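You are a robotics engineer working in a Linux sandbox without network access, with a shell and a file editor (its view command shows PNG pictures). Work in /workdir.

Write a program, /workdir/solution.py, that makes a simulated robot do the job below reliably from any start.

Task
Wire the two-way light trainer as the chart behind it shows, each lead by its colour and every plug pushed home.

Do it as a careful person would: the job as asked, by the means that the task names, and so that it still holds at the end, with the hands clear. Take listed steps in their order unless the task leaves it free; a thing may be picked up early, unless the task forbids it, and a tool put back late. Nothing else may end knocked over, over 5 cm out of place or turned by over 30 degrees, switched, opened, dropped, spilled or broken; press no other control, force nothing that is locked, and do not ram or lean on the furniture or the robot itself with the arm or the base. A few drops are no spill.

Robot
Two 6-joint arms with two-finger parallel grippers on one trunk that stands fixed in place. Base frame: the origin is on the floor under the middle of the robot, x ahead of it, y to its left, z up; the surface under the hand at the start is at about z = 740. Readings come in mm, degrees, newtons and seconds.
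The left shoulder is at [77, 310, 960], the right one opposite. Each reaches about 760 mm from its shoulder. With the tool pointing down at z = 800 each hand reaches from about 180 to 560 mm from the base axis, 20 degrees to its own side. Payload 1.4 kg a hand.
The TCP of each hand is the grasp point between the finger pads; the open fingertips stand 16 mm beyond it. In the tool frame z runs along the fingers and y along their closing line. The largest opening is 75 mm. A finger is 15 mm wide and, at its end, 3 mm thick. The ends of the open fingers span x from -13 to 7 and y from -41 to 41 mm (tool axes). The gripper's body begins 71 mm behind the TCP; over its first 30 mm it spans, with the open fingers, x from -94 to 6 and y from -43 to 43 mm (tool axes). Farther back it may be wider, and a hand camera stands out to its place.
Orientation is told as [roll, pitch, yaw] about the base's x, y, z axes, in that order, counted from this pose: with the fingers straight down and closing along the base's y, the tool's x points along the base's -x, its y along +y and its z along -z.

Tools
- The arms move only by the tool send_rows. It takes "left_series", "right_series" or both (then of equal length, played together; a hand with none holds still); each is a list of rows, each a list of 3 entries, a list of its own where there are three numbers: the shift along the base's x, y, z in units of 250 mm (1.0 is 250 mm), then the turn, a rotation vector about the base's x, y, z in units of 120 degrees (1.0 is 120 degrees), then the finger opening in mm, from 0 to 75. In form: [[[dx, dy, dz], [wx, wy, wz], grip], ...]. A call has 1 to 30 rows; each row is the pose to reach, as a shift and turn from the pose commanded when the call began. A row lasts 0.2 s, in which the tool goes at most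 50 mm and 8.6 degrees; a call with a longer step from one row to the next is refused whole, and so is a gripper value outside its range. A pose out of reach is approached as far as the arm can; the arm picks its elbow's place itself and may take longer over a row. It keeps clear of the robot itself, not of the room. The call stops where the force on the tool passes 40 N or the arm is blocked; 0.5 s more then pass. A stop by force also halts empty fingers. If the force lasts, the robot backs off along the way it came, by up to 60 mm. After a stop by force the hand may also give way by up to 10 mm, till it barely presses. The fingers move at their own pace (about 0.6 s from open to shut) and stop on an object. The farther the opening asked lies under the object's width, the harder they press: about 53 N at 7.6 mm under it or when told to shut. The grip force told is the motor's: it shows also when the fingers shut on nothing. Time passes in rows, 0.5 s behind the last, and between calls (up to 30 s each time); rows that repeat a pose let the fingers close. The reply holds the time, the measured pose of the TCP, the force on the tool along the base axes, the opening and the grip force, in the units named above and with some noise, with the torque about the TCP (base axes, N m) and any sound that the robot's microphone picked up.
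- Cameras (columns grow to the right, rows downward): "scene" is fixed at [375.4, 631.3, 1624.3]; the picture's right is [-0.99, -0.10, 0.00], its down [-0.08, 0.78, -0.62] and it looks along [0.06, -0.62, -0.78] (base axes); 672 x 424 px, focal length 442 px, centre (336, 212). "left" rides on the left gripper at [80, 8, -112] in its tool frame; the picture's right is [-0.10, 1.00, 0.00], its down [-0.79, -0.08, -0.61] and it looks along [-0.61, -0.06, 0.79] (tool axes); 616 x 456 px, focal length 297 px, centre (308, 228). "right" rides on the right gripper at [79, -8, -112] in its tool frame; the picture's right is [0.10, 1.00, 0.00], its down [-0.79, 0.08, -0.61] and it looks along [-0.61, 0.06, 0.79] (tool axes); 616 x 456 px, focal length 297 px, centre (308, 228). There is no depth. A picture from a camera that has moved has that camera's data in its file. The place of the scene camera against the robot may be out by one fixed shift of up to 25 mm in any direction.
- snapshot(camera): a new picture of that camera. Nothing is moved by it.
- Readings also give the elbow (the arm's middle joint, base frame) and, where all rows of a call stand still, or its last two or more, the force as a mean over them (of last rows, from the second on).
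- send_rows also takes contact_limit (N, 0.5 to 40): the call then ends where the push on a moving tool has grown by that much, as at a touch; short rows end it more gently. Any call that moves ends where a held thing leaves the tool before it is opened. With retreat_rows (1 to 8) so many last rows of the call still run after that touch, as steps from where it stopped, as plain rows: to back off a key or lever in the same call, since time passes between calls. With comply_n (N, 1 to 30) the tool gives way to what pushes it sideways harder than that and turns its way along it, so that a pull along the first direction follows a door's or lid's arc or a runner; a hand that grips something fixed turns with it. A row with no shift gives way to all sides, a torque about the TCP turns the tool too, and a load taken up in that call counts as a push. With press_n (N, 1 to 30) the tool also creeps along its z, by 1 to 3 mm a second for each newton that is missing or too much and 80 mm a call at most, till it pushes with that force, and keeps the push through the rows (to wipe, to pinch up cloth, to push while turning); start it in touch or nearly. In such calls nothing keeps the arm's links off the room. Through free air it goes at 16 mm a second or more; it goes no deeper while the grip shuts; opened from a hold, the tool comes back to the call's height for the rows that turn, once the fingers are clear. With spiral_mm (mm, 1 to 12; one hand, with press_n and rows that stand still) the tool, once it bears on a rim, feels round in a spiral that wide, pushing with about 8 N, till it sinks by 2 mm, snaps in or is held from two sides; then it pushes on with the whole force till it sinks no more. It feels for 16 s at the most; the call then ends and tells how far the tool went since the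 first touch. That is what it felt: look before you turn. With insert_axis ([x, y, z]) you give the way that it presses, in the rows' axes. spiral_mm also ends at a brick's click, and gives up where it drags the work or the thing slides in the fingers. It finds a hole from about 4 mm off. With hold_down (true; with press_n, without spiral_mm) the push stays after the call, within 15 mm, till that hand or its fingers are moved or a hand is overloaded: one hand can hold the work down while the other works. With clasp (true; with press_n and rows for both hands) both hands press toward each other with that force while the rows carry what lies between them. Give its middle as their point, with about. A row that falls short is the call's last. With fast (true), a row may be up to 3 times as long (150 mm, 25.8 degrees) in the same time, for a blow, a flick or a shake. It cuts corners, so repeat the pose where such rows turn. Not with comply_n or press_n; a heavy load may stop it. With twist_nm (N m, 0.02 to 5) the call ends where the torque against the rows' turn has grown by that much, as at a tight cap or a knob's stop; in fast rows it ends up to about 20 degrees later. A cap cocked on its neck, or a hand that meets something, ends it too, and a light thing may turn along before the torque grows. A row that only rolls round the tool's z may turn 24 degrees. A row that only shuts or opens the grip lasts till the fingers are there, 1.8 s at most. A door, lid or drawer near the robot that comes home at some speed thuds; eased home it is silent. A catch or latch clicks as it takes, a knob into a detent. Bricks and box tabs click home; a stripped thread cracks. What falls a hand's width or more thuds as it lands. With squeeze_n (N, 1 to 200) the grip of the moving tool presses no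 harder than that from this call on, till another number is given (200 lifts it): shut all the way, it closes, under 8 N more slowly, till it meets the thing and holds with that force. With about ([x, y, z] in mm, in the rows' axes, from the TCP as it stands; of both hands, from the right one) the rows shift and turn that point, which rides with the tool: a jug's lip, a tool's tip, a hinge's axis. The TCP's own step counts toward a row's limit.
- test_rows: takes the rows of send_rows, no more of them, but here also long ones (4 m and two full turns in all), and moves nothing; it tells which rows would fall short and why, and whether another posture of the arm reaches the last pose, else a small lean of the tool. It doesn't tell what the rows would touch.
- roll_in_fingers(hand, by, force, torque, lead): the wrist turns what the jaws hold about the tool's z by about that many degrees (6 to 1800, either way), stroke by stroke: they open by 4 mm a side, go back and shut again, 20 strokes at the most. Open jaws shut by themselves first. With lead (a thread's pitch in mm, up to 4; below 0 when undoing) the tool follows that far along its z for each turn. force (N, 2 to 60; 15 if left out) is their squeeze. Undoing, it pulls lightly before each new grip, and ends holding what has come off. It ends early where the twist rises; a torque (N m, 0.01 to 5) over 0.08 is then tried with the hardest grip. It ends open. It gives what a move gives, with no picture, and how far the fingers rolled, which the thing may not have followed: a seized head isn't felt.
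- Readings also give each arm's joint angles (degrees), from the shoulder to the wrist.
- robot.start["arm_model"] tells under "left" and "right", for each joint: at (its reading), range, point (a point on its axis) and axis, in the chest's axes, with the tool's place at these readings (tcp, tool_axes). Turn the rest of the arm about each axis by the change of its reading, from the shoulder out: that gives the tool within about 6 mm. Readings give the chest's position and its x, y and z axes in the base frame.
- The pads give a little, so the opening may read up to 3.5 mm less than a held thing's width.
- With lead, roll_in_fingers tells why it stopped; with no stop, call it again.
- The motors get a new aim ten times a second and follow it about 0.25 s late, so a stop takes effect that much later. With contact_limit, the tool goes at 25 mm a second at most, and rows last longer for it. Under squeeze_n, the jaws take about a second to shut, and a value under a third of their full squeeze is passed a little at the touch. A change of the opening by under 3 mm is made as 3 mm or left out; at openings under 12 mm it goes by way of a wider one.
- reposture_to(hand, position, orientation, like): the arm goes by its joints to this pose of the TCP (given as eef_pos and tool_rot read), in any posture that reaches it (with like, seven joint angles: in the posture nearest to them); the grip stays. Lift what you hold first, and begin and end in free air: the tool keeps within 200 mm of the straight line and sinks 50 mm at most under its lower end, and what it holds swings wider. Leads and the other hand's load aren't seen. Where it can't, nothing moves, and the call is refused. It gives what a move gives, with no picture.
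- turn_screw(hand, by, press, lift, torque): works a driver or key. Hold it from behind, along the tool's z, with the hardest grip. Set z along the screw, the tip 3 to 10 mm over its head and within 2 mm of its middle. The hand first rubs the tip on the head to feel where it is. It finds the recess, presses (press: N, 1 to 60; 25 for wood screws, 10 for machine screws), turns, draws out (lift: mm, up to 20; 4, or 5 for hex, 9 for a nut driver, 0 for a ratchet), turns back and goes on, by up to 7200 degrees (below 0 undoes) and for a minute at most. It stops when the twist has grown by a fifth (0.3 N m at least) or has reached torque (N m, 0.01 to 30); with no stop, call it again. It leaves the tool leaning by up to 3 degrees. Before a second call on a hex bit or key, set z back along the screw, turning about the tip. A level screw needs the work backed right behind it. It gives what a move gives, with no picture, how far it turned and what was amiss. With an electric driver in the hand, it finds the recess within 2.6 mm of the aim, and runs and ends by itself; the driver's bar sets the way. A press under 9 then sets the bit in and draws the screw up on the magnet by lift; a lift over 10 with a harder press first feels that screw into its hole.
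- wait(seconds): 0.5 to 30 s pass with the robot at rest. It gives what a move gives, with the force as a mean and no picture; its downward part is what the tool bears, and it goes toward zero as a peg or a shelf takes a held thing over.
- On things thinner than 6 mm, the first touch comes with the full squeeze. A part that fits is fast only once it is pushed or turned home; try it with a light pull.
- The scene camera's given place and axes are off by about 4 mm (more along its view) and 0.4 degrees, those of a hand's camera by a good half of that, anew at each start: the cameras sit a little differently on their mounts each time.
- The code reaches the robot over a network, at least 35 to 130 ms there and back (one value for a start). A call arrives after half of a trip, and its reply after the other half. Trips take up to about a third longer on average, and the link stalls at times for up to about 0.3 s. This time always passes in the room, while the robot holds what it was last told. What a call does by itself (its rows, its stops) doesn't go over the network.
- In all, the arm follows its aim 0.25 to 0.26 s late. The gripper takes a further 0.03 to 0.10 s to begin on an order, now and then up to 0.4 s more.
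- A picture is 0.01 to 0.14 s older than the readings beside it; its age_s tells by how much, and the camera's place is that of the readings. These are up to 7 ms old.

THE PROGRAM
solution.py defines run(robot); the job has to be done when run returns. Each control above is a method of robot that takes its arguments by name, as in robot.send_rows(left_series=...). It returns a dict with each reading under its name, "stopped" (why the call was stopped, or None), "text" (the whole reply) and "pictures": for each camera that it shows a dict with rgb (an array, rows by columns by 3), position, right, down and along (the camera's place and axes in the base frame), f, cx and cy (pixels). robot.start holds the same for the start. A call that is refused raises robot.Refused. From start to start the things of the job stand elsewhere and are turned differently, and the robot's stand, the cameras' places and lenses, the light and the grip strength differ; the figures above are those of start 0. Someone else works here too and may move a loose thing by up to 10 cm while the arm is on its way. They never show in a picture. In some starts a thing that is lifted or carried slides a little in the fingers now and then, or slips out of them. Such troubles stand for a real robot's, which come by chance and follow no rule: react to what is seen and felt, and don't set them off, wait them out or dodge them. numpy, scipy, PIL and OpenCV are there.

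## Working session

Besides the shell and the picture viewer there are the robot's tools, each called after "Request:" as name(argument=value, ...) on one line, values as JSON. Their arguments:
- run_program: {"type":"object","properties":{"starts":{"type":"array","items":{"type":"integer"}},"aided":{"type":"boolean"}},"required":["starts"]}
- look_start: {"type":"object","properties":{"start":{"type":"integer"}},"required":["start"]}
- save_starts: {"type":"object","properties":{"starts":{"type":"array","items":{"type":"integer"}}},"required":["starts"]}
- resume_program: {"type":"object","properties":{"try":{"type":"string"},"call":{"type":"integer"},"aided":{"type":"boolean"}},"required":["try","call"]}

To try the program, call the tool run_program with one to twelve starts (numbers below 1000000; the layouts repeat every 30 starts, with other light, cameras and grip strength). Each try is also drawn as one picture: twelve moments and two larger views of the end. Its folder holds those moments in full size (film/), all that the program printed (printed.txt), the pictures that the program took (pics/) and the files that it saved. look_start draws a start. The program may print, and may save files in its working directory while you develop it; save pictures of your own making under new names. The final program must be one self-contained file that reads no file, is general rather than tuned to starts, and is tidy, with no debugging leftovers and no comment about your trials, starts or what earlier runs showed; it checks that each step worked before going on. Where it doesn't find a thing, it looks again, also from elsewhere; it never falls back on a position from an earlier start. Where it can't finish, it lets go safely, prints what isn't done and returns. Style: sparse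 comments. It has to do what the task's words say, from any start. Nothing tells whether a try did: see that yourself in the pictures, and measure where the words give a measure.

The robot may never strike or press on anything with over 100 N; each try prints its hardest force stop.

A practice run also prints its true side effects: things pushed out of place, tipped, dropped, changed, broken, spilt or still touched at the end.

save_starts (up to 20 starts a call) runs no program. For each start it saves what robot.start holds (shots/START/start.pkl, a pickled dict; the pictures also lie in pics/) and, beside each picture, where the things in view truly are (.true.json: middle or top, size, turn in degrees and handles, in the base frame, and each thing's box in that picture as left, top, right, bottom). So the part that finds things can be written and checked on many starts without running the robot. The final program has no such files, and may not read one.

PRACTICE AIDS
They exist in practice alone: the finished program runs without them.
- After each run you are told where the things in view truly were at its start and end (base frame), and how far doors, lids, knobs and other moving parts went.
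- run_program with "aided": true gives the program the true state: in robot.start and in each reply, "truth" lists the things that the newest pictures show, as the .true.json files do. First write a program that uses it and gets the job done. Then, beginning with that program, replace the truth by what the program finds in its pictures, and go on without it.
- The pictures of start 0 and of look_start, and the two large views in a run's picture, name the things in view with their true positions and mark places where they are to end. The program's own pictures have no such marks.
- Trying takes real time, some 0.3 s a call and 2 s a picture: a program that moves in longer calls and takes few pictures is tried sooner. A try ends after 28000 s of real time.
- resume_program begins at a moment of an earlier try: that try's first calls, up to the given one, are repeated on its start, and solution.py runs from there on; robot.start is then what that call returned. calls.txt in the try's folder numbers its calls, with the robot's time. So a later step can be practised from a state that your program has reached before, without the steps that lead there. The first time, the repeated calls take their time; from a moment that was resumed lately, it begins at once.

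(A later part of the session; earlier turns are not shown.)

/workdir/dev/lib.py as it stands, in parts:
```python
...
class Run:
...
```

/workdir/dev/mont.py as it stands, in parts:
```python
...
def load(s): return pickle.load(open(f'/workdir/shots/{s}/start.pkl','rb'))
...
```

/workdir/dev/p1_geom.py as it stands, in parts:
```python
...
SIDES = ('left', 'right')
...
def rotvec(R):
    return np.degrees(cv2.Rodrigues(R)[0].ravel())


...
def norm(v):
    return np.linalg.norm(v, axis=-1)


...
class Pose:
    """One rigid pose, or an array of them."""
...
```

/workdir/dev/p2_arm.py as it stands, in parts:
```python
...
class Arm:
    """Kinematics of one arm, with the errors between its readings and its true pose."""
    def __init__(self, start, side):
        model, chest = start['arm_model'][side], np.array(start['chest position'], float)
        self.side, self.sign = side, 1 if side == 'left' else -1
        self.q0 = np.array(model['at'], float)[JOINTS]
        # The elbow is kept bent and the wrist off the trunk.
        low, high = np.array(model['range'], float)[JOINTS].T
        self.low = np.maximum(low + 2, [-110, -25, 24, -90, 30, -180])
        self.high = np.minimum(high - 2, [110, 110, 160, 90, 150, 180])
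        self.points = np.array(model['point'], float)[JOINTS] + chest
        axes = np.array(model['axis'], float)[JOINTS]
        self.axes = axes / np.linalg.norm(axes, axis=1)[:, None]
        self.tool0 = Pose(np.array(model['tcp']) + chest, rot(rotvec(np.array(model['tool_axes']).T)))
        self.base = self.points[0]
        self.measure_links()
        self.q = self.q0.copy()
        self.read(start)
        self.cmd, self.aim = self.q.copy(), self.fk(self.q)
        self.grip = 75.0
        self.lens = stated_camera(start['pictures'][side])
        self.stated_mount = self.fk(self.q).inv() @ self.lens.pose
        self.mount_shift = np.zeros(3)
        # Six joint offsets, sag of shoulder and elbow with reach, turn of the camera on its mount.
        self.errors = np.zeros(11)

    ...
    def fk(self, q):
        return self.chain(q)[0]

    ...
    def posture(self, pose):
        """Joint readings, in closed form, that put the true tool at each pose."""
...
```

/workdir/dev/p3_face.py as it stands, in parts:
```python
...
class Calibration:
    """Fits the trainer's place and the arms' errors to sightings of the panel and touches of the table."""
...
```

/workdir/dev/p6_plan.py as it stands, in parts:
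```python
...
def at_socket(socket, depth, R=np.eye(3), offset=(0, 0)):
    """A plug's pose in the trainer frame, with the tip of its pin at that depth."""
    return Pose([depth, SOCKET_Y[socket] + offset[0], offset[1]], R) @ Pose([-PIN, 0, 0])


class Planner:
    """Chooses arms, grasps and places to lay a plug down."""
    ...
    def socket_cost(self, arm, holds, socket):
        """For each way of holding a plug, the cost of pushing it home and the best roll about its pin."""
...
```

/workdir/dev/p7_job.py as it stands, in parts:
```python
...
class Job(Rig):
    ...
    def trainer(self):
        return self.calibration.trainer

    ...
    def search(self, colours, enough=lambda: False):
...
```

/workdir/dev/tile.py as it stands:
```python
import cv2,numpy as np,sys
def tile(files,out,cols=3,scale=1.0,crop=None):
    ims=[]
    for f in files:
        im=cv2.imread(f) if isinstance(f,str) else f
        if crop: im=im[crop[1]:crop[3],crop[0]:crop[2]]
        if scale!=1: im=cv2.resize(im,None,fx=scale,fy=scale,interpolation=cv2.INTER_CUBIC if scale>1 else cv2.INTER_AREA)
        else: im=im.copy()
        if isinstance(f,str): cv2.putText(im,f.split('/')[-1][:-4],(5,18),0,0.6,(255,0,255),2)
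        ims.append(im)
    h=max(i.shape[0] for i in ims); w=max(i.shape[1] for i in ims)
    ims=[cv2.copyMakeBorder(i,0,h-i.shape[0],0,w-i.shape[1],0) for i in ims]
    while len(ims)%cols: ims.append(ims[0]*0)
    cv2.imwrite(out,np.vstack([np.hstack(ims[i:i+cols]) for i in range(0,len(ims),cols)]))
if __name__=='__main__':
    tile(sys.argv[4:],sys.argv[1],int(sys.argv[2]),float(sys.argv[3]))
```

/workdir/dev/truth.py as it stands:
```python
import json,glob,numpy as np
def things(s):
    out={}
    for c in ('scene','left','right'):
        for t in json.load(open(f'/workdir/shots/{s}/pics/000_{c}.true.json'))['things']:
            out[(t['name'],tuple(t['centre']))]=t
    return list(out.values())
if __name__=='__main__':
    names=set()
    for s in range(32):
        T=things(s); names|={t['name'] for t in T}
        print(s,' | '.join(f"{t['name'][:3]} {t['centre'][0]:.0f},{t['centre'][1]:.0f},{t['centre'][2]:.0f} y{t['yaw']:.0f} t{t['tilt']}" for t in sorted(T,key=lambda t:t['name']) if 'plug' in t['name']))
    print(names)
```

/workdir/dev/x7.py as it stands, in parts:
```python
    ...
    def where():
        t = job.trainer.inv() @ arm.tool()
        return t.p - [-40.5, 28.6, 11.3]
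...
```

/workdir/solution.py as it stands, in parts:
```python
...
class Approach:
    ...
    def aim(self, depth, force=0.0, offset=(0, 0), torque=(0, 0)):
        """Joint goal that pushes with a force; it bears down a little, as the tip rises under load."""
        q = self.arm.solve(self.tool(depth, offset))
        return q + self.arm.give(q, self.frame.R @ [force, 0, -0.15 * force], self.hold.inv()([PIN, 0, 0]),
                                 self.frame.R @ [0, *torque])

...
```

View /workdir/dev/t.png

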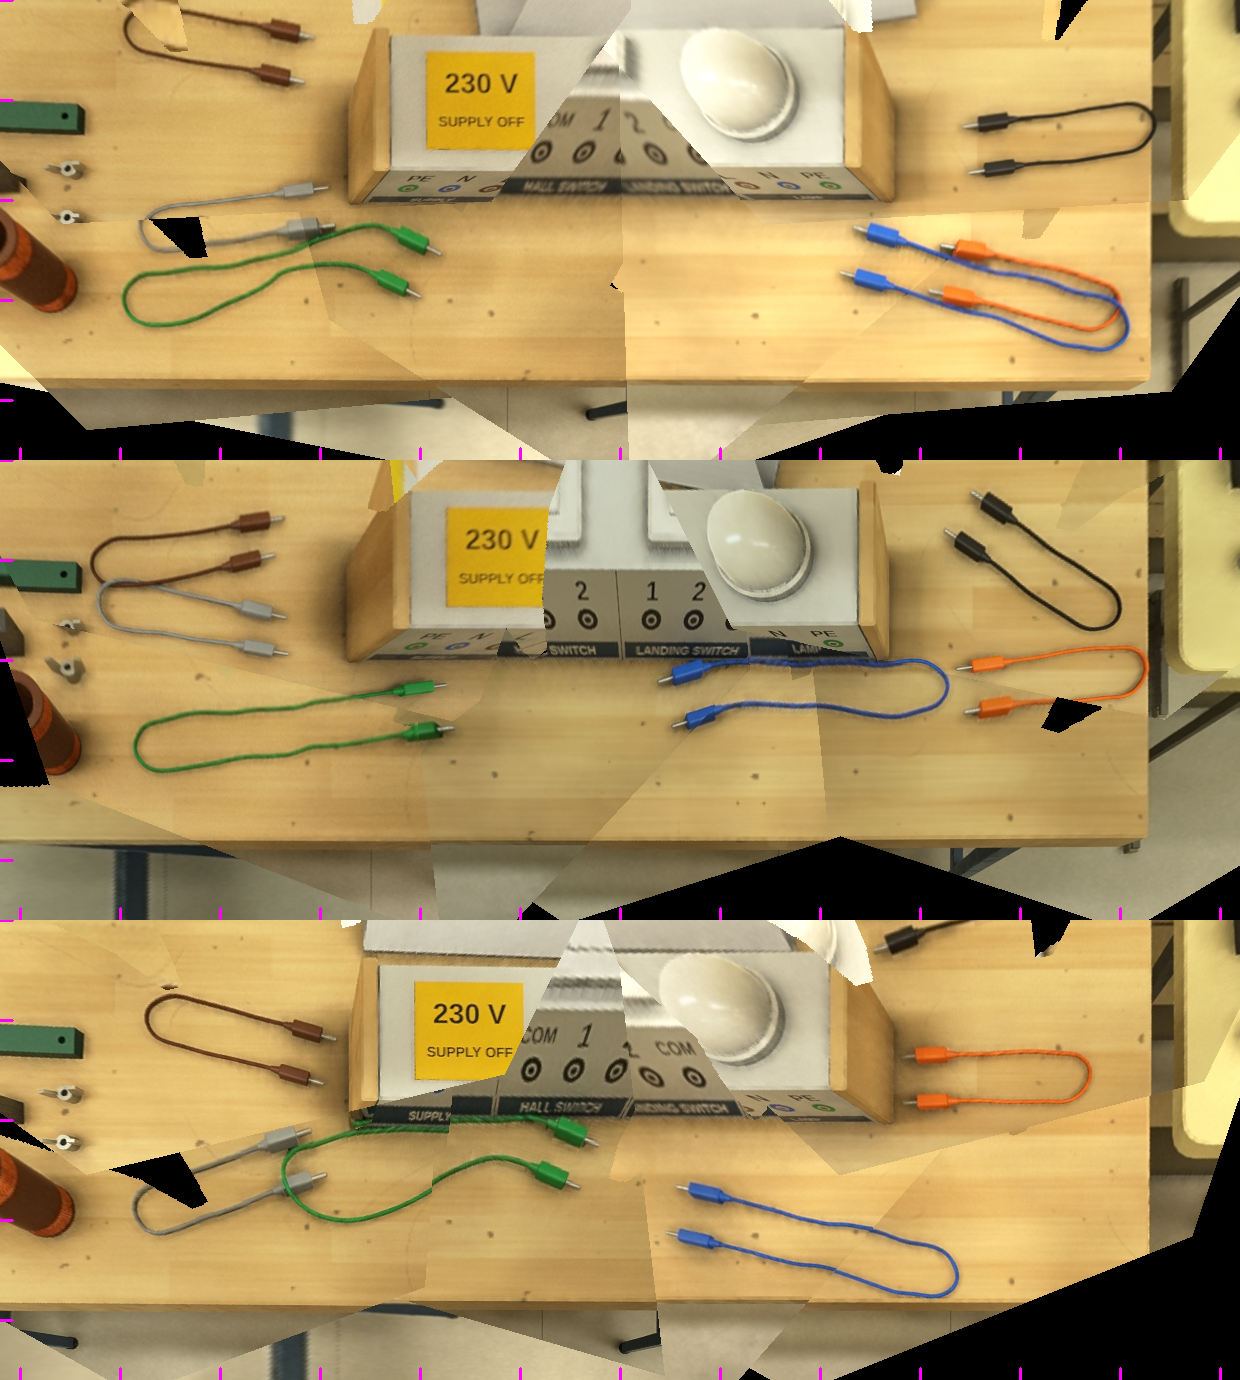

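```bash
cd /workdir/dev; grep -h END ../runs/015_*/dbg.txt; cat > a5.py <<'E'
from lib import *
for name in ('17','27','25','9','14','3','5','7'):
    r=Run('015_start'+name)
    for t,e in r.log:
        if t=='move' and e['by'][-1] in('drive',) and e['by'][-2]=='move' or t=='move' and e['by'][-1]=='tow':
            lag=e['cmd']-e['q']
            if (np.abs(lag)>[3,3.5,3.5,6,6,6]).any() or e['text'] and 'snap' not in e['text']:
                a=r.arms[e['side']]
                g,h=a.fk(e['cmd']),a.fk(e['q'])
                print(name,e['clock'],e['side'][0],e['by'][0][:7],'q',e['q'].round().astype(int),'lag',lag.round().astype(int),'tcp',h.p.round().astype(int),'d',(g.p-h.p).round().astype(int),'F',int(norm(e['F'])), 'TXT' if e['text'] else '')
E
python3 a5.py | cut -c1-170 | head -70
```

```text
END 1251.8 [1] MB 177 cpu 99.7
END 1215.1 [4, 5, 7, 9, 10] MB 169 cpu 74.5
END 807.7 [7, 11] MB 183 cpu 49.8
END 1215.1 [4, 8] MB 185 cpu 143.4
END 1253.6 [4, 7] MB 185 cpu 79.0
END 1251.6 [1, 4, 5, 7] MB 171 cpu 59.3
END 788.5 [] MB 183 cpu 37.7
END 1250.1 [1, 7] MB 164 cpu 96.6
17 105.0 r travel q [-37 -18 136  54  90  -1] lag [ 3 -2  2  4  1  2] tcp [ 198 -404  904] d [-15  20   0] F 1 
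17 194.1 r plug_in q [-56 -20 150  24  75  -9] lag [-3 -1  0 -1 10 -2] tcp [ 212 -458  861] d [-30 -28   0] F 10 
17 208.9 r let_go q [-21  12 151  24 117 107] lag [  1 -15  -6  22   1   0] tcp [ 228 -405  763] d [ 1  0 69] F 2 
17 211.0 r travel q [-21  12 151  22 118 107] lag [  0 -18  -7  26  -1  -1] tcp [ 231 -408  760] d [-4  5 82] F 5 
17 226.0 r plug_in q [-56  -4 153   4  86 -10] lag [ 0  6  0 -5  0  1] tcp [ 202 -508  810] d [  6  -4 -16] F 0 
17 228.3 r insert q [-56  -3 153   3  87  -9] lag [ 0  5 -1 -5 -1  0] tcp [ 204 -506  807] d [  7  -8 -13] F 0 
17 229.1 r insert q [-56  -2 153   3  87  -9] lag [ 0  5 -1 -5 -1  0] tcp [ 204 -506  806] d [  7  -8 -12] F 1 
17 229.8 r insert q [-56  -2 153   3  87  -9] lag [ 0  5 -1 -5 -1  0] tcp [ 204 -506  806] d [  7  -8 -12] F 1 
17 249.7 r let_go q [-55 -18 145  37  88  -8] lag [  0   6  -3 -10  -1   0] tcp [ 172 -459  868] d [ 31 -39   0] F 1 
17 250.8 r travel q [-54 -22 141  47  89  -8] lag [17  2 -3 11  2  9] tcp [ 164 -448  894] d [13 59 10] F 1 
17 254.5 r travel q [-54   3 141   2  86  -7] lag [ 0  4  0 -1  1  0] tcp [ 256 -560  837] d [ -3   4 -17] F 20 
17 354.4 r travel q [-42 -19 136  55  93   4] lag [-3 -3  3  3 -2 -3] tcp [ 183 -415  906] d [-22  11  -3] F 1 
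17 369.2 r plug_in q [-74  15 148 -11  97  32] lag [  2 -12  -2  14   1   2] tcp [ 144 -583  765] d [ 7  8 45] F 1 
17 370.1 r plug_in q [-74  15 148 -11  97  32] lag [  7 -22  -8  35   9   4] tcp [ 144 -583  765] d [ 0 29 97] F 0 
17 370.9 r plug_in q [-74  15 148 -11  97  32] lag [ 18 -29  -3  42  11  16] tcp [ 144 -583  765] d [27 84 96] F 1 
17 371.7 r plug_in q [-74  15 148 -11  97  32] lag [ 34 -28  -5  48  14  32] tcp [ 144 -583  765] d [ 68 124  96] F 1 
17 372.4 r plug_in q [-74  15 148 -11  97  32] lag [ 50 -23  -9  53  18  49] tcp [ 144 -583  765] d [109 164  96] F 0 
17 373.2 r plug_in q [-74  15 148 -11  97  32] lag [ 64 -19 -12  51  19  48] tcp [ 144 -583  765] d [152 208  96] F 0 
17 373.9 r plug_in q [-74  15 148 -11  97  32] lag [ 73 -17 -13  44  18  33] tcp [ 144 -583  765] d [187 244  97] F 0 
17 374.7 r plug_in q [-74  15 148 -11  97  32] lag [ 81 -14 -15  35  17  17] tcp [ 144 -583  765] d [222 280  97] F 0 
17 375.7 r plug_in q [-73  16 147  -9  98  32] lag [0 0 0 0 0 0] tcp [ 145 -584  764] d [0 0 0] F 1 TXT
17 378.5 r plug_in q [-78  19 141  -5  98  40] lag [ 79 -22  -3  32  18  19] tcp [ 129 -608  764] d [200 273  88] F 17 
17 388.6 r travel q [-92  66  36  54  69 -58] lag [ 2 -3  5  0  5  2] tcp [  66 -891  842] d [ 4 15  0] F 5 
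17 393.3 r travel q [-93  69  43  21  93  52] lag [ 0  2 -7  5  1  1] tcp [  51 -977  839] d [ 2 -3 10] F 2 
17 489.1 r travel q [-30 -19 135  57  91   2] lag [-5 -2  3  1  0 -1] tcp [ 201 -386  910] d [-23  -2  -6] F 1 
17 611.9 r plug_in q [-47  -1 151   3  90  -1] lag [ 0  4  1 -4  0  0] tcp [ 238 -488  809] d [  0  -2 -14] F 1 
17 614.2 r insert q [-47   0 151   3  90   0] lag [ 0  4  0 -4  0  0] tcp [ 238 -490  806] d [  3  -3 -12] F 0 
17 615.0 r insert q [-47   0 151   3  90   0] lag [ 0  4  0 -4  0  0] tcp [ 238 -490  806] d [  3  -3 -12] F 1 
17 615.8 r insert q [-47   0 151   3  90   0] lag [ 0  4  0 -4  0  0] tcp [ 238 -490  806] d [  3  -3 -12] F 1 
17 637.1 r plug_in q [-39  -3 153  16 100  40] lag [ 2  7 -7 -3  4  1] tcp [ 216 -431  796] d [ 32 -30   1] F 2 
17 638.5 r plug_in q [-27  -5 153  24 111  77] lag [ 1  9 -7 -1  4  1] tcp [ 227 -409  801] d [ 28 -26  -1] F 0 
17 639.2 r plug_in q [-27  -1 154  20 111  78] lag [ 0  9 -7 -2  4  0] tcp [ 229 -408  789] d [ 26 -27  -5] F 0 
17 644.3 r let_go q [-27   3 158  13 111  78] lag [  0 -15  -9  23   1   0] tcp [ 217 -400  766] d [ 5 -5 66] F 1 
17 646.1 r travel q [-27   6 158  10 111  78] lag [0 0 0 0 0 0] tcp [ 223 -402  760] d [0 0 0] F 0 TXT
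17 647.8 r travel q [-27   3 158  14 111  78] lag [  30   44  -99   34  -21 -121] tcp [ 218 -400  768] d [386 107 131] F 1 
17 649.5 r travel q [  2   8 157   2 118  77] lag [0 0 0 0 0 0] tcp [ 284 -331  763] d [0 0 0] F 2 TXT
17 665.6 r travel q [ 6 60 32 61 91  1] lag [ 0 -2  5 -3  0  0] tcp [ 620 -249  908] d [-2 -5  0] F 3 
17 669.4 r travel q [ 12  63  43  47  95 -67] lag [ 0  3 -4  2  0  0] tcp [ 659 -228  856] d [ 0  3 -9] F 2 
17 692.5 r travel q [  8  65  31  55 108  75] lag [ 0 -3  5 -3  0  0] tcp [ 677 -224  892] d [ 1 -4  8] F 3 
17 693.4 r travel q [  9  66  35  51 115  88] lag [ 0  0  4 -3  1  0] tcp [ 682 -231  866] d [ -4   3 -19] F 1 
17 696.6 r pick q [ 11  79  26  55 120 102] lag [ 0 -4  6 -3  0  0] tcp [ 678 -226  780] d [ 0  0 11] F 2 
17 706.7 r travel q [  9  61  37  57  91 -55] lag [-1  3 -9  5 -1 -1] tcp [ 641 -246  887] d [ 5 -3 12] F 3 
17 708.9 r travel q [  9  66  38  48  88 -82] lag [ 1  4 -8  5  0  1] tcp [ 678 -240  851] d [ 0  5 -6] F 5 
17 731.1 r travel q [  8  33  84  48 109  52] lag [ 0 -1  5 -4  0  0] tcp [ 504 -255  883] d [ -7  -2 -13] F 1 
17 795.9 r travel q [ 10  69  36  42 102 -62] lag [ 0  3 -5  3  1  0] tcp [ 690 -259  851] d [ 1  4 -4] F 4 
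17 801.8 r travel q [  9  63  34  55 113  86] lag [ 0 -2  7 -5  0  0] tcp [ 675 -230  889] d [ -3   3 -15] F 1 
17 802.6 r travel q [  9  66  35  54 116  93] lag [ 1 -2  7 -5  1  0] tcp [ 674 -231  859] d [ -3   4 -11] F 4 
17 805.9 r pick q [ 12  81  22  59 121 108] lag [ 0 -5  8 -4  0 -1] tcp [ 676 -227  782] d [-2  0  9] F 1 
17 812.7 r travel q [  7  59  45  43  93 -55] lag [  0   5 -13   9  -1   0] tcp [ 669 -270  885] d [ 7  1 15] F 1 
17 814.4 r travel q [  6  65  46  33  88 -85] lag [  0   4 -10   8   0   0] tcp [ 709 -266  845] d [3 1 2] F 2 
17 842.1 r travel q [  8  69  25  50 118  76] lag [ 0 -4  7 -5  0  0] tcp [ 707 -252  894] d [ 2 -4  7] F 2 
17 843.3 r travel q [  8  68  40  35 120  83] lag [ 0 -3  4 -3  0  0] tcp [ 714 -256  839] d [ 1 -4 10] F 3 
17 878.6 r travel q [  8  62  36  56  89 -66] lag [ 0  2 -6  4  0  0] tcp [ 652 -253  887] d [ 3  1 12] F 5 
17 880.3 r travel q [  9  68  35  50  90 -77] lag [ 0  3 -6  4  1  1] tcp [ 676 -244  846] d [ 1  2 -1] F 4 
17 885.8 r travel q [ 10  68  21  62 119  69] lag [ 0 -2  4 -3  0  0] tcp [ 671 -237  904] d [ 2  1 -4] F 1 
17 887.2 r travel q [ 10  68  38  46 122  83] lag [ 0 -4  5 -4  0  0] tcp [ 685 -239  837] d [ 0  0 11] F 4 
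17 971.6 r travel q [-34 -17 136  55  91   0] lag [-1 -4  3  3  0  1] tcp [ 197 -397  903] d [-19  10   1] F 1 
17 973.9 r travel q [-81 -18 136  45  92   3] lag [-3  0  0  0 -1 -1] tcp [  90 -510  907] d [-12   0  -2] F 1 
17 1000.0 r travel q [  9  62  35  56  94 -51] lag [-1  1 -4  3 -1 -1] tcp [ 645 -249  887] d [ 3 -3 12] F 2 
17 1002.0 r travel q [  9  68  34  51  90 -76] lag [ 0  3 -4  2  0  0] tcp [ 675 -243  851] d [ 2  1 -5] F 0 
17 1018.3 r travel q [  8  70  19  55 116  62] lag [ 0 -4 10 -6  0  0] tcp [ 696 -247  910] d [  1  -6 -10] F 1 
17 1019.9 r travel q [  8  68  40  35 120  83] lag [ 0 -3  5 -3  1  0] tcp [ 717 -253  844] d [-2 -8  6] F 4 
17 1119.6 r travel q [-29 -18 136  55  91   2] lag [-6 -3  2  3  0  0] tcp [ 206 -384  905] d [-28  -4  -2] F 0 
17 1179.5 r travel q [-30 -18 136  55  91   1] lag [-6 -3  2  3  0  1] tcp [ 207 -387  905] d [-28   0  -1] F 1 
17 1184.8 r travel q [ 5 62 28 63 91  0] lag [ 0 -4  9 -4  0  1] tcp [ 628 -249  914] d [-8 -4 -6] F 5 
17 1197.0 r travel q [-64 -18 138  50  90   1] lag [28 -3  0  8  1  0] tcp [ 141 -463  897] d [38 75  7] F 0 
27 825.6 r pick q [ 26  30 114  -7  80 -53] lag [0 0 0 0 0 0] tcp [508 -93 830] d [0 0 0] F 1 TXT
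27 975.7 r pick q [ 25  28 120 -14  77 -64] lag [0 0 0 0 0 0] tcp [499 -97 827] d [0 0 0] F 3 TXT
27 999.8 r pick q [ 32  32 113  -9 101 -33] lag [-1  4  0 -3 -4  0] tcp [498 -89 822] d [ -3   0 -32] F 23 
27 1005.5 r pick q [ 29  31 113  -6  90 -42] lag [0 0 0 0 0 0] tcp [497 -91 824] d [0 0 0] F 3 TXT
```

```bash
cd /workdir/dev; cp ../solution.py old/solution_b15.py; mkdir -p old/b15; cp p*_*.py old/b15/; cat p1_geom.py p2_arm.py > ../solution.py; cat >> ../solution.py <<'E'

def run(robot):
    arm = Arm(robot.start, 'right')
    rng = np.random.default_rng(0)
    out = []
    t0 = time.time()
    for i in range(900):
        j2, j3, tilt = rng.uniform(-25, 45), rng.uniform(115, 160), rng.uniform(-5, 48)
        q = np.array([rng.uniform(-90, 75), j2, j3, 180 - tilt - j2 - j3, rng.uniform(60, 120), rng.uniform(-130, 130) * (i % 2)])
        pose = arm.fk(q)
        if not 745 < pose.p[2] < 1000: continue
        row = [((pose.p - arm.aim.p) / 250).tolist(), (rotvec(pose.R @ arm.aim.R.T) / 120).tolist(), 26.0]
        try:
            r = robot.test_rows(right_series=[row])
        except robot.Refused as e:
            print('refused', e); continue
        out.append((q, r['text']))
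        if len(out) < 8: print(q.round(), {k: v for k, v in r.items() if k != 'pictures'})
    print(len(out), time.time() - t0)
    pickle.dump((out, {**robot.start, 'pictures': {k: {**p, 'rgb': None} for k, p in robot.start['pictures'].items()}}), open('probe.pkl', 'wb'))
E
```

```text
(no output)
```

Request:
run_program(starts=[0], aided=true)

```text
start 0: the program ran to its end; ended at 76 s after 674 calls; force stops 0; side effects: none; picture: runs/016_start0/film.png
truly, at the start (base frame, mm): brown patch lead middle [591.0, 377.0, 743.0]; brown plug middle [645.0, 285.0, 746.0], turned -162.0 degrees; brown plug middle [601.0, 272.0, 746.0], turned -162.0 degrees; black patch lead middle [707.0, -410.0, 743.0]; black plug middle [631.0, -336.0, 746.0], turned 33.0 degrees; black plug middle [670.0, -311.0, 746.0], turned 33.0 degrees; grey patch lead middle [441.0, 335.0, 743.0]; grey plug middle [451.0, 230.0, 746.0], turned 173.0 degrees; grey plug middle [405.0, 235.0, 746.0], turned 173.0 degrees; orange patch lead middle [432.0, -529.0, 743.0]; orange plug middle [429.0, -424.0, 746.0], turned -11.0 degrees; orange plug middle [474.0, -432.0, 746.0], turned -11.0 degrees; blue patch lead middle [347.0, -427.0, 742.0]; blue plug middle [360.0, -273.0, 746.0], turned -13.0 degrees; blue plug middle [404.0, -283.0, 746.0], turned -13.0 degrees; green patch lead middle [366.0, 242.0, 742.0]
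truly, at the end (base frame, mm): brown patch lead middle [591.0, 377.0, 743.0]; brown plug middle [645.0, 285.0, 746.0], turned -162.0 degrees; brown plug middle [601.0, 272.0, 746.0], turned -162.0 degrees; black patch lead middle [707.0, -410.0, 743.0]; black plug middle [631.0, -336.0, 746.0], turned 33.0 degrees; black plug middle [670.0, -311.0, 746.0], turned 33.0 degrees; grey patch lead middle [441.0, 335.0, 743.0]; grey plug middle [451.0, 230.0, 746.0], turned 173.0 degrees; grey plug middle [405.0, 235.0, 746.0], turned 173.0 degrees; orange patch lead middle [432.0, -529.0, 743.0]; orange plug middle [429.0, -424.0, 746.0], turned -11.0 degrees; orange plug middle [474.0, -432.0, 746.0], turned -11.0 degrees; blue patch lead middle [347.0, -427.0, 742.0]; blue plug middle [360.0, -273.0, 746.0], turned -13.0 degrees; blue plug middle [404.0, -283.0, 746.0], turned -13.0 degrees; green patch lead middle [366.0, 242.0, 742.0]
43.0], 'corners': [[586.0, 437.0, 742.0], [557.0, 427.0, 742.0], [592.0, 300.0, 746.0], [636.0, 314.0, 746.0]], 'top_z': 746.0}, {'name': 'brown plug', 'centre': [645.0, 285.0, 746.0], 'size': [12.0, 12.0, 46.0], 'yaw': -162.0, 'tilt': 90, 'foot_top_z': [740.0, 752.0]}, {'name': 'brown plug', 'centre': [601.0, 272.0, 746.0], 'size': [12.0, 12.0, 46.0], 'yaw': -162.0, 'tilt': 90, 'foot_top_z': [740.0, 752.0]}, {'name': 'black patch lead', 'centre': [707.0, -410.0, 743.0], 'corners': [[686.0, -337.0, 746.0], [647.0, -362.0, 746.0], [728.0, -466.0, 742.0], [753.0, -449.0, 742.0]], 'top_z': 746.0}, {'name': 'black plug', 'centre': [631.0, -336.0, 746.0], 'size': [12.0, 12.0, 46.0], 'yaw': 33.0, 'tilt': 90, 'foot_top_z': [740.0, 752.0]}, {'name': 'black plug', 'centre': [670.0, -311.0, 746.0], 'size': [12.0, 12.0, 46.0], 'yaw': 33.0, 'tilt':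 90, 'foot_top_z': [740.0, 752.0]}, {'name': 'grey patch lead', 'centre': [441.0, 335.0, 743.0], 'corners': [[430.0, 395.0, 742.0], [409.0, 265.0, 746.0], [455.0, 259.0, 746.0], [462.0, 393.0, 742.0]], 'top_z': 746.0}, {'name': 'grey plug', 'centre': [451.0, 230.0, 746.0], 'size': [12.0, 12.0, 46.0], 'yaw': 173.0, 'tilt': 90, 'foot_top_z': [740.0, 752.0]}, {'name': 'grey plug', 'centre': [405.0, 235.0, 746.0], 'size': [12.0, 12.0, 46.0], 'yaw': 173.0, 'tilt': 90, 'foot_top_z': [740.0, 752.0]}, {'name': 'orange patch lead', 'centre': [432.0, -529.0, 743.0], 'corners': [[424.0, -453.0, 746.0], [404.0, -577.0, 742.0], [437.0, -587.0, 742.0], [469.0, -462.0, 746.0]], 'top_z': 746.0}, {'name': 'orange plug', 'centre': [429.0, -424.0, 746.0], 'size': [12.0, 12.0, 46.0], 'yaw': -11.0, 'tilt': 90, 'foot_top_z': [740.0, 752.0]}, {'name': 'orange plug', 'centre': [474.0, -432.0, 746.0], 'size': [12.0, 12.0, 46.0], 'yaw': -11.0, 'tilt': 90, 'foot_top_z': [740.0, 752.0]}, {'name': 'blue patch lead', 'centre': [347.0, -427.0, 742.0], 'corners': [[353.0, -302.0, 746.0], [307.0, -528.0, 742.0], [338.0, -532.0, 742.0], [398.0, -313.0, 746.0]], 'top_z': 746.0}, {'name': 'blue plug', 'centre': [360.0, -273.0, 746.0], 'size': [12.0, 12.0, 46.0], 'yaw': -13.0, 'tilt': 90, 'foot_top_z': [740.0, 752.0]}, {'name': 'blue plug', 'centre': [404.0, -283.0, 746.0], 'size': [12.0, 12.0, 46.0], 'yaw': -13.0, 'tilt': 90, 'foot_top_z': [740.0, 752.0]}, {'name': 'green patch lead', 'centre': [366.0, 242.0, 742.0], 'corners': [[380.0, 361.0, 742.0], [345.0, 360.0, 742.0], [345.0, 107.0, 746.0], [390.0, 101.0, 746.0]], 'top_z': 746.0}]}
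674 151.6413607597351
```

```bash
cd /workdir/dev; cat > a6.py <<'E'
from lib import *
import re
out,start=pickle.load(open('../runs/016_start0/probe.pkl','rb'))
c=collections.Counter(re.sub(r'-?[\d.]+','#',t)[:260] for q,t in out)
for k,v in c.most_common(12): print(v,k)
print(out[0][1][:500])
print(start['arm_model']['right']['range'])
E
python3 a6.py; head -c 600 ../runs/016_start0/printed.txt
```

```text
464 every row is in reach
80 right hand would fall short: row # (row #: the arm would meet the robot's body; short by # mm and # degrees; no clear posture reaches the last pose from here; it does with the tool turned by [#, #, #] degrees about the base axes)
58 right hand would fall short: row # (row #: the arm would meet the robot's body; short by # mm and # degrees; no clear posture reaches the last pose from here)
36 right hand would fall short: row # (row #: the arm would meet the robot's body; short by # mm and # degrees; another posture of the arm reaches the last pose)
30 right hand would fall short: row # (row #: joint # at its end (# is at the shoulder); short by # mm and # degrees; no clear posture reaches the last pose from here; it does with the tool turned by [#, #, #] degrees about the base axes)
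4 right hand would fall short: row # (row #: joint # at its end (# is at the shoulder); short by # mm and # degrees; another posture of the arm reaches the last pose)
1 right hand would fall short: row # (row #: joint # at its end (# is at the shoulder); short by # mm and # degrees; no clear posture reaches the last pose from here)
1 right hand would fall short: row # (row #: joint #, # at its end (# is at the shoulder); short by # mm and # degrees; no clear posture reaches the last pose from here; it does with the tool turned by [#, #, #] degrees about the base axes)
right hand would fall short: row 1 (row 1: the arm would meet the robot's body; short by 271.0 mm and 47.0 degrees; another posture of the arm reaches the last pose)
[[-148.0, 173.0], [-88.0, 118.0], [0.0, 0.0], [2.0, 175.0], [-88.0, 88.0], [2.0, 178.0], [-118.0, 118.0]]
[-87.  20. 127.  36. 109.   0.] {'stopped': None, 'text': "right hand would fall short: row 1 (row 1: the arm would meet the robot's body; short by 271.0 mm and 47.0 degrees; another posture of the arm reaches the last pose)", 'right hand would fall short': "row 1 (row 1: the arm would meet the robot's body; short by 271.0 mm and 47.0 degrees; another posture of the arm reaches the last pose)", 'truth': [{'name': 'brown patch lead', 'centre': [591.0, 377.0, 743.0], 'corners': [[586.0, 437.0, 742.0], [557.0, 427.0, 742.0], [592.0, 300.0, 746.0], [636.0, 314.0, 746.0]], 'top_z': 746.0}, {'name':
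```

```bash
cd /workdir/dev; cat > a6.py <<'E'
from lib import *
import re
out,start=pickle.load(open('../runs/016_start0/probe.pkl','rb'))
a=Arm(start,'right')
Q=np.array([q for q,t in out]); body=np.array(["robot's body" in t for q,t in out]); other=np.array(["another posture" in t for q,t in out]); ok=np.array(['every row' in t for q,t in out])
P=[a.fk(q) for q in Q]
im=np.full((800,1500,3),255,np.uint8)
for q,p,b,o,k in zip(Q,P,body,other,ok):
    col=(0,160,0) if k else (255,0,0) if o else (0,0,255) if b else (200,200,200)
    cam=p([80,0,-112]); 
    r=norm((cam-a.base)[:2])
    cv2.circle(im,(int(20+(q[2]-115)*10),int(400-q[1]*8)),3,col,-1)
    cv2.circle(im,(int(500+r*1.3),int(600-(cam[2]-750)*1.3)),3,col,-1)
    cv2.circle(im,(int(1000+(-cam[1]+50)*0.7),int(500-cam[0]*1.0)),3,col,-1)
cv2.imwrite('t.png',im)
print(a.base,a.points)
for q,t in out:
    if "robot's body" in t and q[2]<135 and 'another' not in t: print(q.round(), a.fk(q).p.round(), a.fk(q)([80,0,-112]).round(), re.search('short by [\d.]+',t).group(0))
E
python3 a6.py | head -50
```

```text
[  60.1 -300.   919.1] [[  60.1 -300.   919.1]
 [  78.  -291.2  960. ]
 [ 109.8 -275.5 1221.6]
 [ 334.8 -164.9 1249.3]
 [ 371.6 -146.8 1176.1]
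 [ 336.9 -163.9 1140. ]]
[ 72.  18. 132. -18. 101.   0.] [222.  91. 836.] [159. -31. 850.] short by 26.0
[ 57.  17. 130.  17.  74.  32.] [169.  -6. 812.] [108. -83. 909.] short by 47.0
[ 71.  34. 134. -35.  90.   0.] [200.  98. 755.] [155. -30. 773.] short by 103.0
[ 71.  15. 116.  41.  65. -93.] [145.  37. 860.] [256.  -7. 927.] short by 38.0
[ 71.  35. 116.  24.  95.  -0.] [178.   1. 748.] [140. -82. 852.] short by 102.0
[ 71.   4. 127.  51.  94. -43.] [ 175. -102.  874.] [ 199. -170.  991.] short by 5.0
[ 58.  35. 134.  -2.  65. 122.] [157.  48. 750.] [151.  66. 886.] short by 120.0
[ -85.   31.  135.    6.  116. -119.] [ -17. -634.  763.] [ -30. -655.  899.] short by 289.0
[ 71.  34. 123.  11.  64.  -0.] [ 95.  27. 748.] [109. -83. 830.] short by 174.0
[ 57.   8. 130.  38.  75.  -0.] [150. -82. 839.] [ 128. -169.  944.] short by 42.0
[ 72.  15. 131.  -2. 105.   0.] [217.  42. 826.] [150. -70. 868.] short by 28.0
[ 66.  14. 129.  35.  72.  77.] [ 91.  -7. 837.] [ 46. -12. 967.] short by 81.0
[ 62.  29. 128.   4.  83.  -0.] [198.   4. 748.] [ 158. -101.  828.] short by 74.0
[ 73.  23. 134.  14.  74.  42.] [ 68. -19. 770.] [ 26. -86. 882.] short by 154.0
[ 70.  14. 134.  -6. 110.  17.] [233.  37. 831.] [135. -55. 861.] short by 11.0
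[ 65.  13. 121.  43.  65.  31.] [ 93. -16. 874.] [ 71. -88. 989.] short by 37.0
[ 70.  16. 122.  28.  67.   0.] [105.  16. 841.] [111. -95. 922.] short by 59.0
[ 53.   1. 134.  41.  77.  -0.] [ 161. -108.  856.] [ 127. -193.  959.] short by 20.0/workdir/dev/a6.py:18: SyntaxWarning: invalid escape sequence '\d'
  if "robot's body" in t and q[2]<135 and 'another' not in t: print(q.round(), a.fk(q).p.round(), a.fk(q)([80,0,-112]).round(), re.search('short by [\d.]+',t).group(0))
```

View /workdir/dev/t.png

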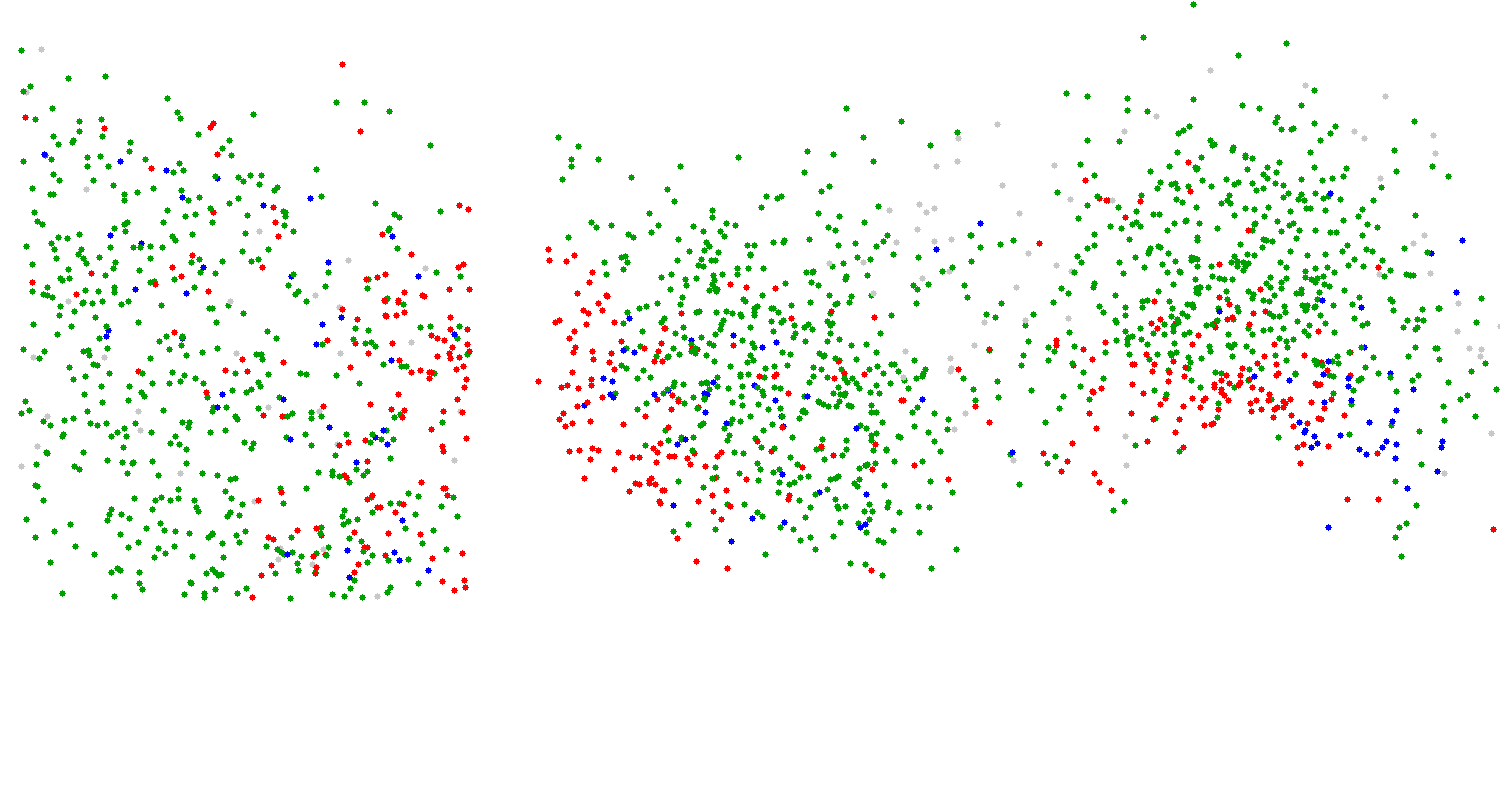

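```bash
cd /workdir/dev; cat > a7.py <<'E'
from lib import *
from scipy.optimize import differential_evolution
out,start=pickle.load(open('../runs/016_start0/probe.pkl','rb'))
a=Arm(start,'right')
out=[(q,t) for q,t in out if 'every row' in t or "robot's body" in t and 'another' not in t]
Q=np.array([q for q,t in out]); bad=np.array(["body" in t for q,t in out])
P=[a.fk(q) for q in Q]; P=Pose([p.p for p in P],np.array([p.R for p in P]))
print(a.wrist,a.drop)
extra=np.array([[-74,15,148,-11,97,32],[-21,12,151,24,117,107],[-56,-3,153,3,87,-9],[-47,0,151,3,90,0],[-37,-18,136,54,90,-1],[-42,-19,136,55,93,4],[-27,3,158,13,111,78],[-81,-18,136,45,92,3]],float)
E=[a.fk(q) for q in extra]; E=Pose([p.p for p in E],np.array([p.R for p in E]))
pts=np.array([[80,-8,-112],[0,0,-130],a.wrist,a.wrist+[0,0,-60],[-80,0,-80]])
def feats(P):
    X=P(pts); return X
X=feats(P)
for i in range(len(pts)):
    r=norm(X[:,i,:2]-a.base[:2]); print(pts[i],'green r min',np.sort(r[~bad])[:6].round())
def model(w,X):
    x0,y0,top,r1,r2,r3,tx,t1=w
    col=np.sqrt((X[...,0]-x0)**2+np.maximum(0,np.abs(X[...,1])-y0)**2+np.maximum(0,X[...,2]-top)**2)-np.array([r1,r2,r3,0,r2])
    tr=norm(X[...,:2]-[tx,0])-t1-np.array([r1,r2,r3,0,r2])
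    return np.minimum(col,tr).min(-1)
def loss(w):
    m=model(w,X); return (np.logaddexp(0,np.where(bad,m,-m)/4)*np.where(bad,2,1)).clip(0,12).sum()
f=differential_evolution(loss,[(0,100),(250,360),(850,1100),(50,200),(50,250),(50,250),(-100,80),(0,200)],seed=1,maxiter=150)
print(f.x,f.fun); m=model(f.x,X)
print('bad missed',np.sort(m[bad])[-12:].round(),'good lost',np.sort(m[~bad])[:14].round())
print(model(f.x,feats(E)).round())
for q,mm in zip(Q[bad&(m>5)],m[bad&(m>5)]): print(q.round(),mm.round())
E
python3 a7.py
```

```text
[ -44.    -0.  -166.3] 74.03591264233842
[  80.   -8. -112.] green r min [47. 49. 53. 56. 58. 63.]
[   0.    0. -130.] green r min [123. 127. 128. 130. 132. 139.]
[ -44.    -0.  -166.3] green r min [152. 162. 165. 166. 167. 172.]
[ -44.    -0.  -226.3] green r min [145. 151. 153. 153. 155. 157.]
[-80.   0. -80.] green r min [175. 176. 181. 181. 181. 182.]
[  22.   355.7  850.   150.6  201.3  152.8 -100.     0. ] 254.000788827049
bad missed [ 8.  9. 12. 13. 13. 13. 18. 19. 19. 23. 30. 33.] good lost [-50. -47. -44. -36. -30. -29. -27. -25. -16. -16. -15. -15. -14. -13.]
[  8.  -8. -35. -15.  31.  32.   1.   5.]
[-11.  12. 153.  -6.  75.  -0.] 13.0
[-26. -16. 143.  44.  70.   0.] 13.0
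[  3. -12. 150.  47.  71.  69.] 19.0
[ 56. -25. 138.  52.  80.   0.] 19.0
[-19. -21. 140.  65.  85.  -0.] 33.0
[-41. -17. 140.  52. 112.   0.] 13.0
[ 11.   6. 160. -16.  87.   0.] 9.0
[ 49. -19. 146.  44. 114.   0.] 5.0
[ -85.   31.  135.    6.  116. -119.] 30.0
[ 14.  12. 153.  -6.  78.   0.] 8.0
[-30. -13. 139.  50.  93.  -3.] 18.0
[-64. -22. 139.  59.  63.   0.] 23.0
[-66. -17. 140.  60.  78.  -0.] 7.0
[ 18. -14. 153.  34.  63. -55.] 12.0
```

```bash
cd /workdir/dev; cat >> a7.py <<'E'
cam=X[:,0]; r=norm(cam[:,:2]-a.base[:2]); z=cam[:,2]
sel=(Q[:,0]<50)
rows=[]
for rlo,rhi in ((0,60),(60,80),(80,100),(100,120),(120,140),(140,160),(160,180),(180,220),(220,400)):
    print(rlo,[ (int((bad&m).sum()),int((~bad&m).sum())) for zlo,zhi in ((0,820),(820,860),(860,900),(900,950),(950,1000),(1000,1200)) for m in [sel&(r>=rlo)&(r<rhi)&(z>=zlo)&(z<zhi)]])
for q,rr,zz,p in zip(Q[bad&sel&(r>150)],r[bad&sel&(r>150)],z[bad&sel&(r>150)],P.p[bad&sel&(r>150)]): print(q.round(),int(rr),int(zz),p.round())
c=E(pts)[:,0]; print(norm(c[:,:2]-a.base[:2]).round(),c[:,2].round())
E
sed -i 's/^f=differential/#f=/; s/^print(f.x/#/; s/^print(.bad missed/#/; s/^print(model/#/; s/^for q,mm/#/; s/^for i in range(len(pts))/for i in []/' a7.py; python3 a7.py
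```

```text
[ -44.    -0.  -166.3] 74.03591264233842
0 [(0, 0), (0, 0), (5, 0), (6, 0), (4, 0), (4, 3)]
60 [(0, 0), (2, 0), (2, 0), (6, 0), (6, 0), (0, 4)]
80 [(0, 0), (1, 0), (1, 0), (2, 3), (3, 3), (0, 6)]
100 [(0, 0), (7, 0), (3, 2), (0, 5), (0, 3), (0, 3)]
120 [(1, 1), (7, 1), (3, 2), (4, 6), (1, 8), (0, 6)]
140 [(1, 1), (1, 1), (1, 7), (1, 13), (0, 7), (0, 8)]
160 [(1, 1), (3, 4), (1, 5), (0, 7), (1, 15), (0, 10)]
180 [(0, 3), (1, 8), (1, 12), (1, 17), (1, 11), (0, 9)]
220 [(0, 21), (0, 37), (2, 28), (2, 51), (0, 33), (0, 35)]
[-73. -11. 157.  19.  98. 111.] 252 918 [ 147. -515.  816.]
[-65.   3. 160. -26.  95.   0.] 163 831 [ 172. -577.  806.]
[ 50.  -8. 150.   3.  68.  64.] 217 961 [173. -15. 880.]
[  3. -12. 150.  47.  71.  69.] 170 992 [ 197. -201.  861.]
[  39.   17.  139.   29.   83. -102.] 295 869 [ 260. -165.  770.]
[-77.  16. 152.  10.  88. -49.] 165 852 [  78. -486.  746.]
[ -85.   31.  135.    6.  116. -119.] 371 898 [ -17. -634.  763.]
[-69. -11. 158.  19.  93. -76.] 206 923 [  85. -509.  815.]
[ 32.   8. 156. -11.  88.  35.] 158 841 [ 261. -136.  772.]
[-39.  14. 158.   9.  86.  85.] 202 864 [ 229. -363.  746.]
[ 48.  -2. 153. -11.  89.   0.] 167 860 [260. -76. 825.]
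[-53.  24. 160. -42.  65.  -0.] 152 776 [ 282. -478.  749.]
[-75.   7. 157. -28.  70.  13.] 172 830 [ 202. -574.  807.]
[ 48.  13. 155. -27.  98.   0.] 170 813 [281. -92. 776.]
[  48.   11.  153.   20.  118. -105.] 265 932 [ 277. -232.  800.]
[-63.   4. 159.   1.  75. -68.] 197 844 [ 160. -492.  765.]
[191. 227. 134. 136.  79.  74. 180. 102.] [ 828.  822.  871.  869. 1005. 1008.  841.  990.]
```

```bash
cd /workdir/dev; cat t_plan.py | head -30; cat > a8.py <<'E'
from lib import *
TR=pickle.load(open('trainers2.pkl','rb'))
out,start=pickle.load(open('../runs/016_start0/probe.pkl','rb'))
arms=[Arm(start,s) for s in SIDES]
for s in range(30):
    cal=Calibration(arms); cal.place=np.r_[TR[s][0],TR[s][1]]
    pl=Planner(cal,{})
    line=[]
    for k in range(12):
        best=None
        for a in arms:
            c,roll=pl.socket_cost(a,pl.holds[:1],k)
            if np.isfinite(c[0]):
                pose=cal.trainer@at_socket(k,-14)@pl.holds[0]
                q=a.posture(pose); cam=pose([80,0,-112]); r=norm((cam-a.base)[:2])
                if best is None or r>best[0]: best=(r,q[2],a.side[0])
        if best is None: line.append(f'{k}:none')
        elif best[0]<200 or best[1]>140: line.append(f'{k}:{best[2]} r{best[0]:.0f} j{best[1]:.0f}')
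    print(s,np.round(cal.place[[0,1,3]]),*line)
E
python3 a8.py
```

```text
exec(open('lib.py').read())
from truth import things
TR=pickle.load(open('trainers2.pkl','rb'))
for s in range(30):
    st=pickle.load(open(f'../shots/{s}/start.pkl','rb'))
    arms=[Arm(st,x) for x in SIDES]; cal=Calibration(arms); cal.place=np.r_[TR[s][0],TR[s][1]]
    P=Planner(cal,{}); out=[]; t0=time.time()
    for t in sorted(things(s),key=lambda t:t['name']):
        if 'plug' not in t['name']: continue
        c=t['name'].split()[0]; yaw=t['yaw']+90; p=np.array(t['centre'])-8*rot_z(yaw)[:,0]
        plug=lying(p[0],p[1],yaw); y=cal.trainer.inv()(plug.p)[1]
        sock=min(CHART[c],key=lambda k:abs(SOCKET_Y[k]-y))
        pl=P.pick(plug,sock,arms)
        out.append(c[:3]+(' NONE' if pl.arm is None else f"{pl.arm.side[0].upper()}{pl.cost:.0f}"+('' if pl.direct else '*')+('r' if pl.turn else '')+(f't{pl.tilt:.0f}' if pl.tilt!=25 else '')+(f'/{pl.roll:.0f}' if pl.roll else '')+(f's{pl.skew:.0f}' if pl.skew else '')))
    print(s,' '.join(out),'|',''.join('.LRB'[sum((i+1)*np.isfinite(P.socket_cost(a,P.holds[:1],k)[0][0]) for i,a in enumerate(arms))] for k in range(12)),round(time.time()-t0,1))
print(len(P.open_hand))
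0 [468. -73.   1.]
1 [ 514. -164.   -0.]
2 [516. -18.  -0.]
3 [ 526. -109.   -0.]
4 [ 471. -173.   -0.]
5 [438. -11.  -4.]
6 [469. -70.  -0.]
7 [469.  36.   0.]
8 [490. -86.   1.]
9 [ 472. -128.    0.]
10 [472. -16.   0.]
11 [517. -69.  -1.]
12 [ 469. -119.    0.]
13 [524.  25.   1.]
14 [518. -22.  -0.]
15 [530. -49.  -2.]
16 [473. -64.   0.]
17 [ 388. -418.  -45.] 6:r r187 j142 7:r r166 j146 8:r r151 j149 9:r r143 j150 10:r r148 j149 11:r r162 j147
18 [ 518. -122.   -0.]
19 [469. -75.  -1.]
20 [ 470. -113.   -1.]
21 [469.  25.  -0.]
22 [ 519. -120.    0.]
23 [491. -81.   1.]
24 [469.  33.   0.]
25 [468. 126.  -1.]
26 [ 521. -119.    0.]
27 [ 556. -104.   -1.]
28 [ 474. -111.   -0.]
29 [469.  24.  -0.]
```

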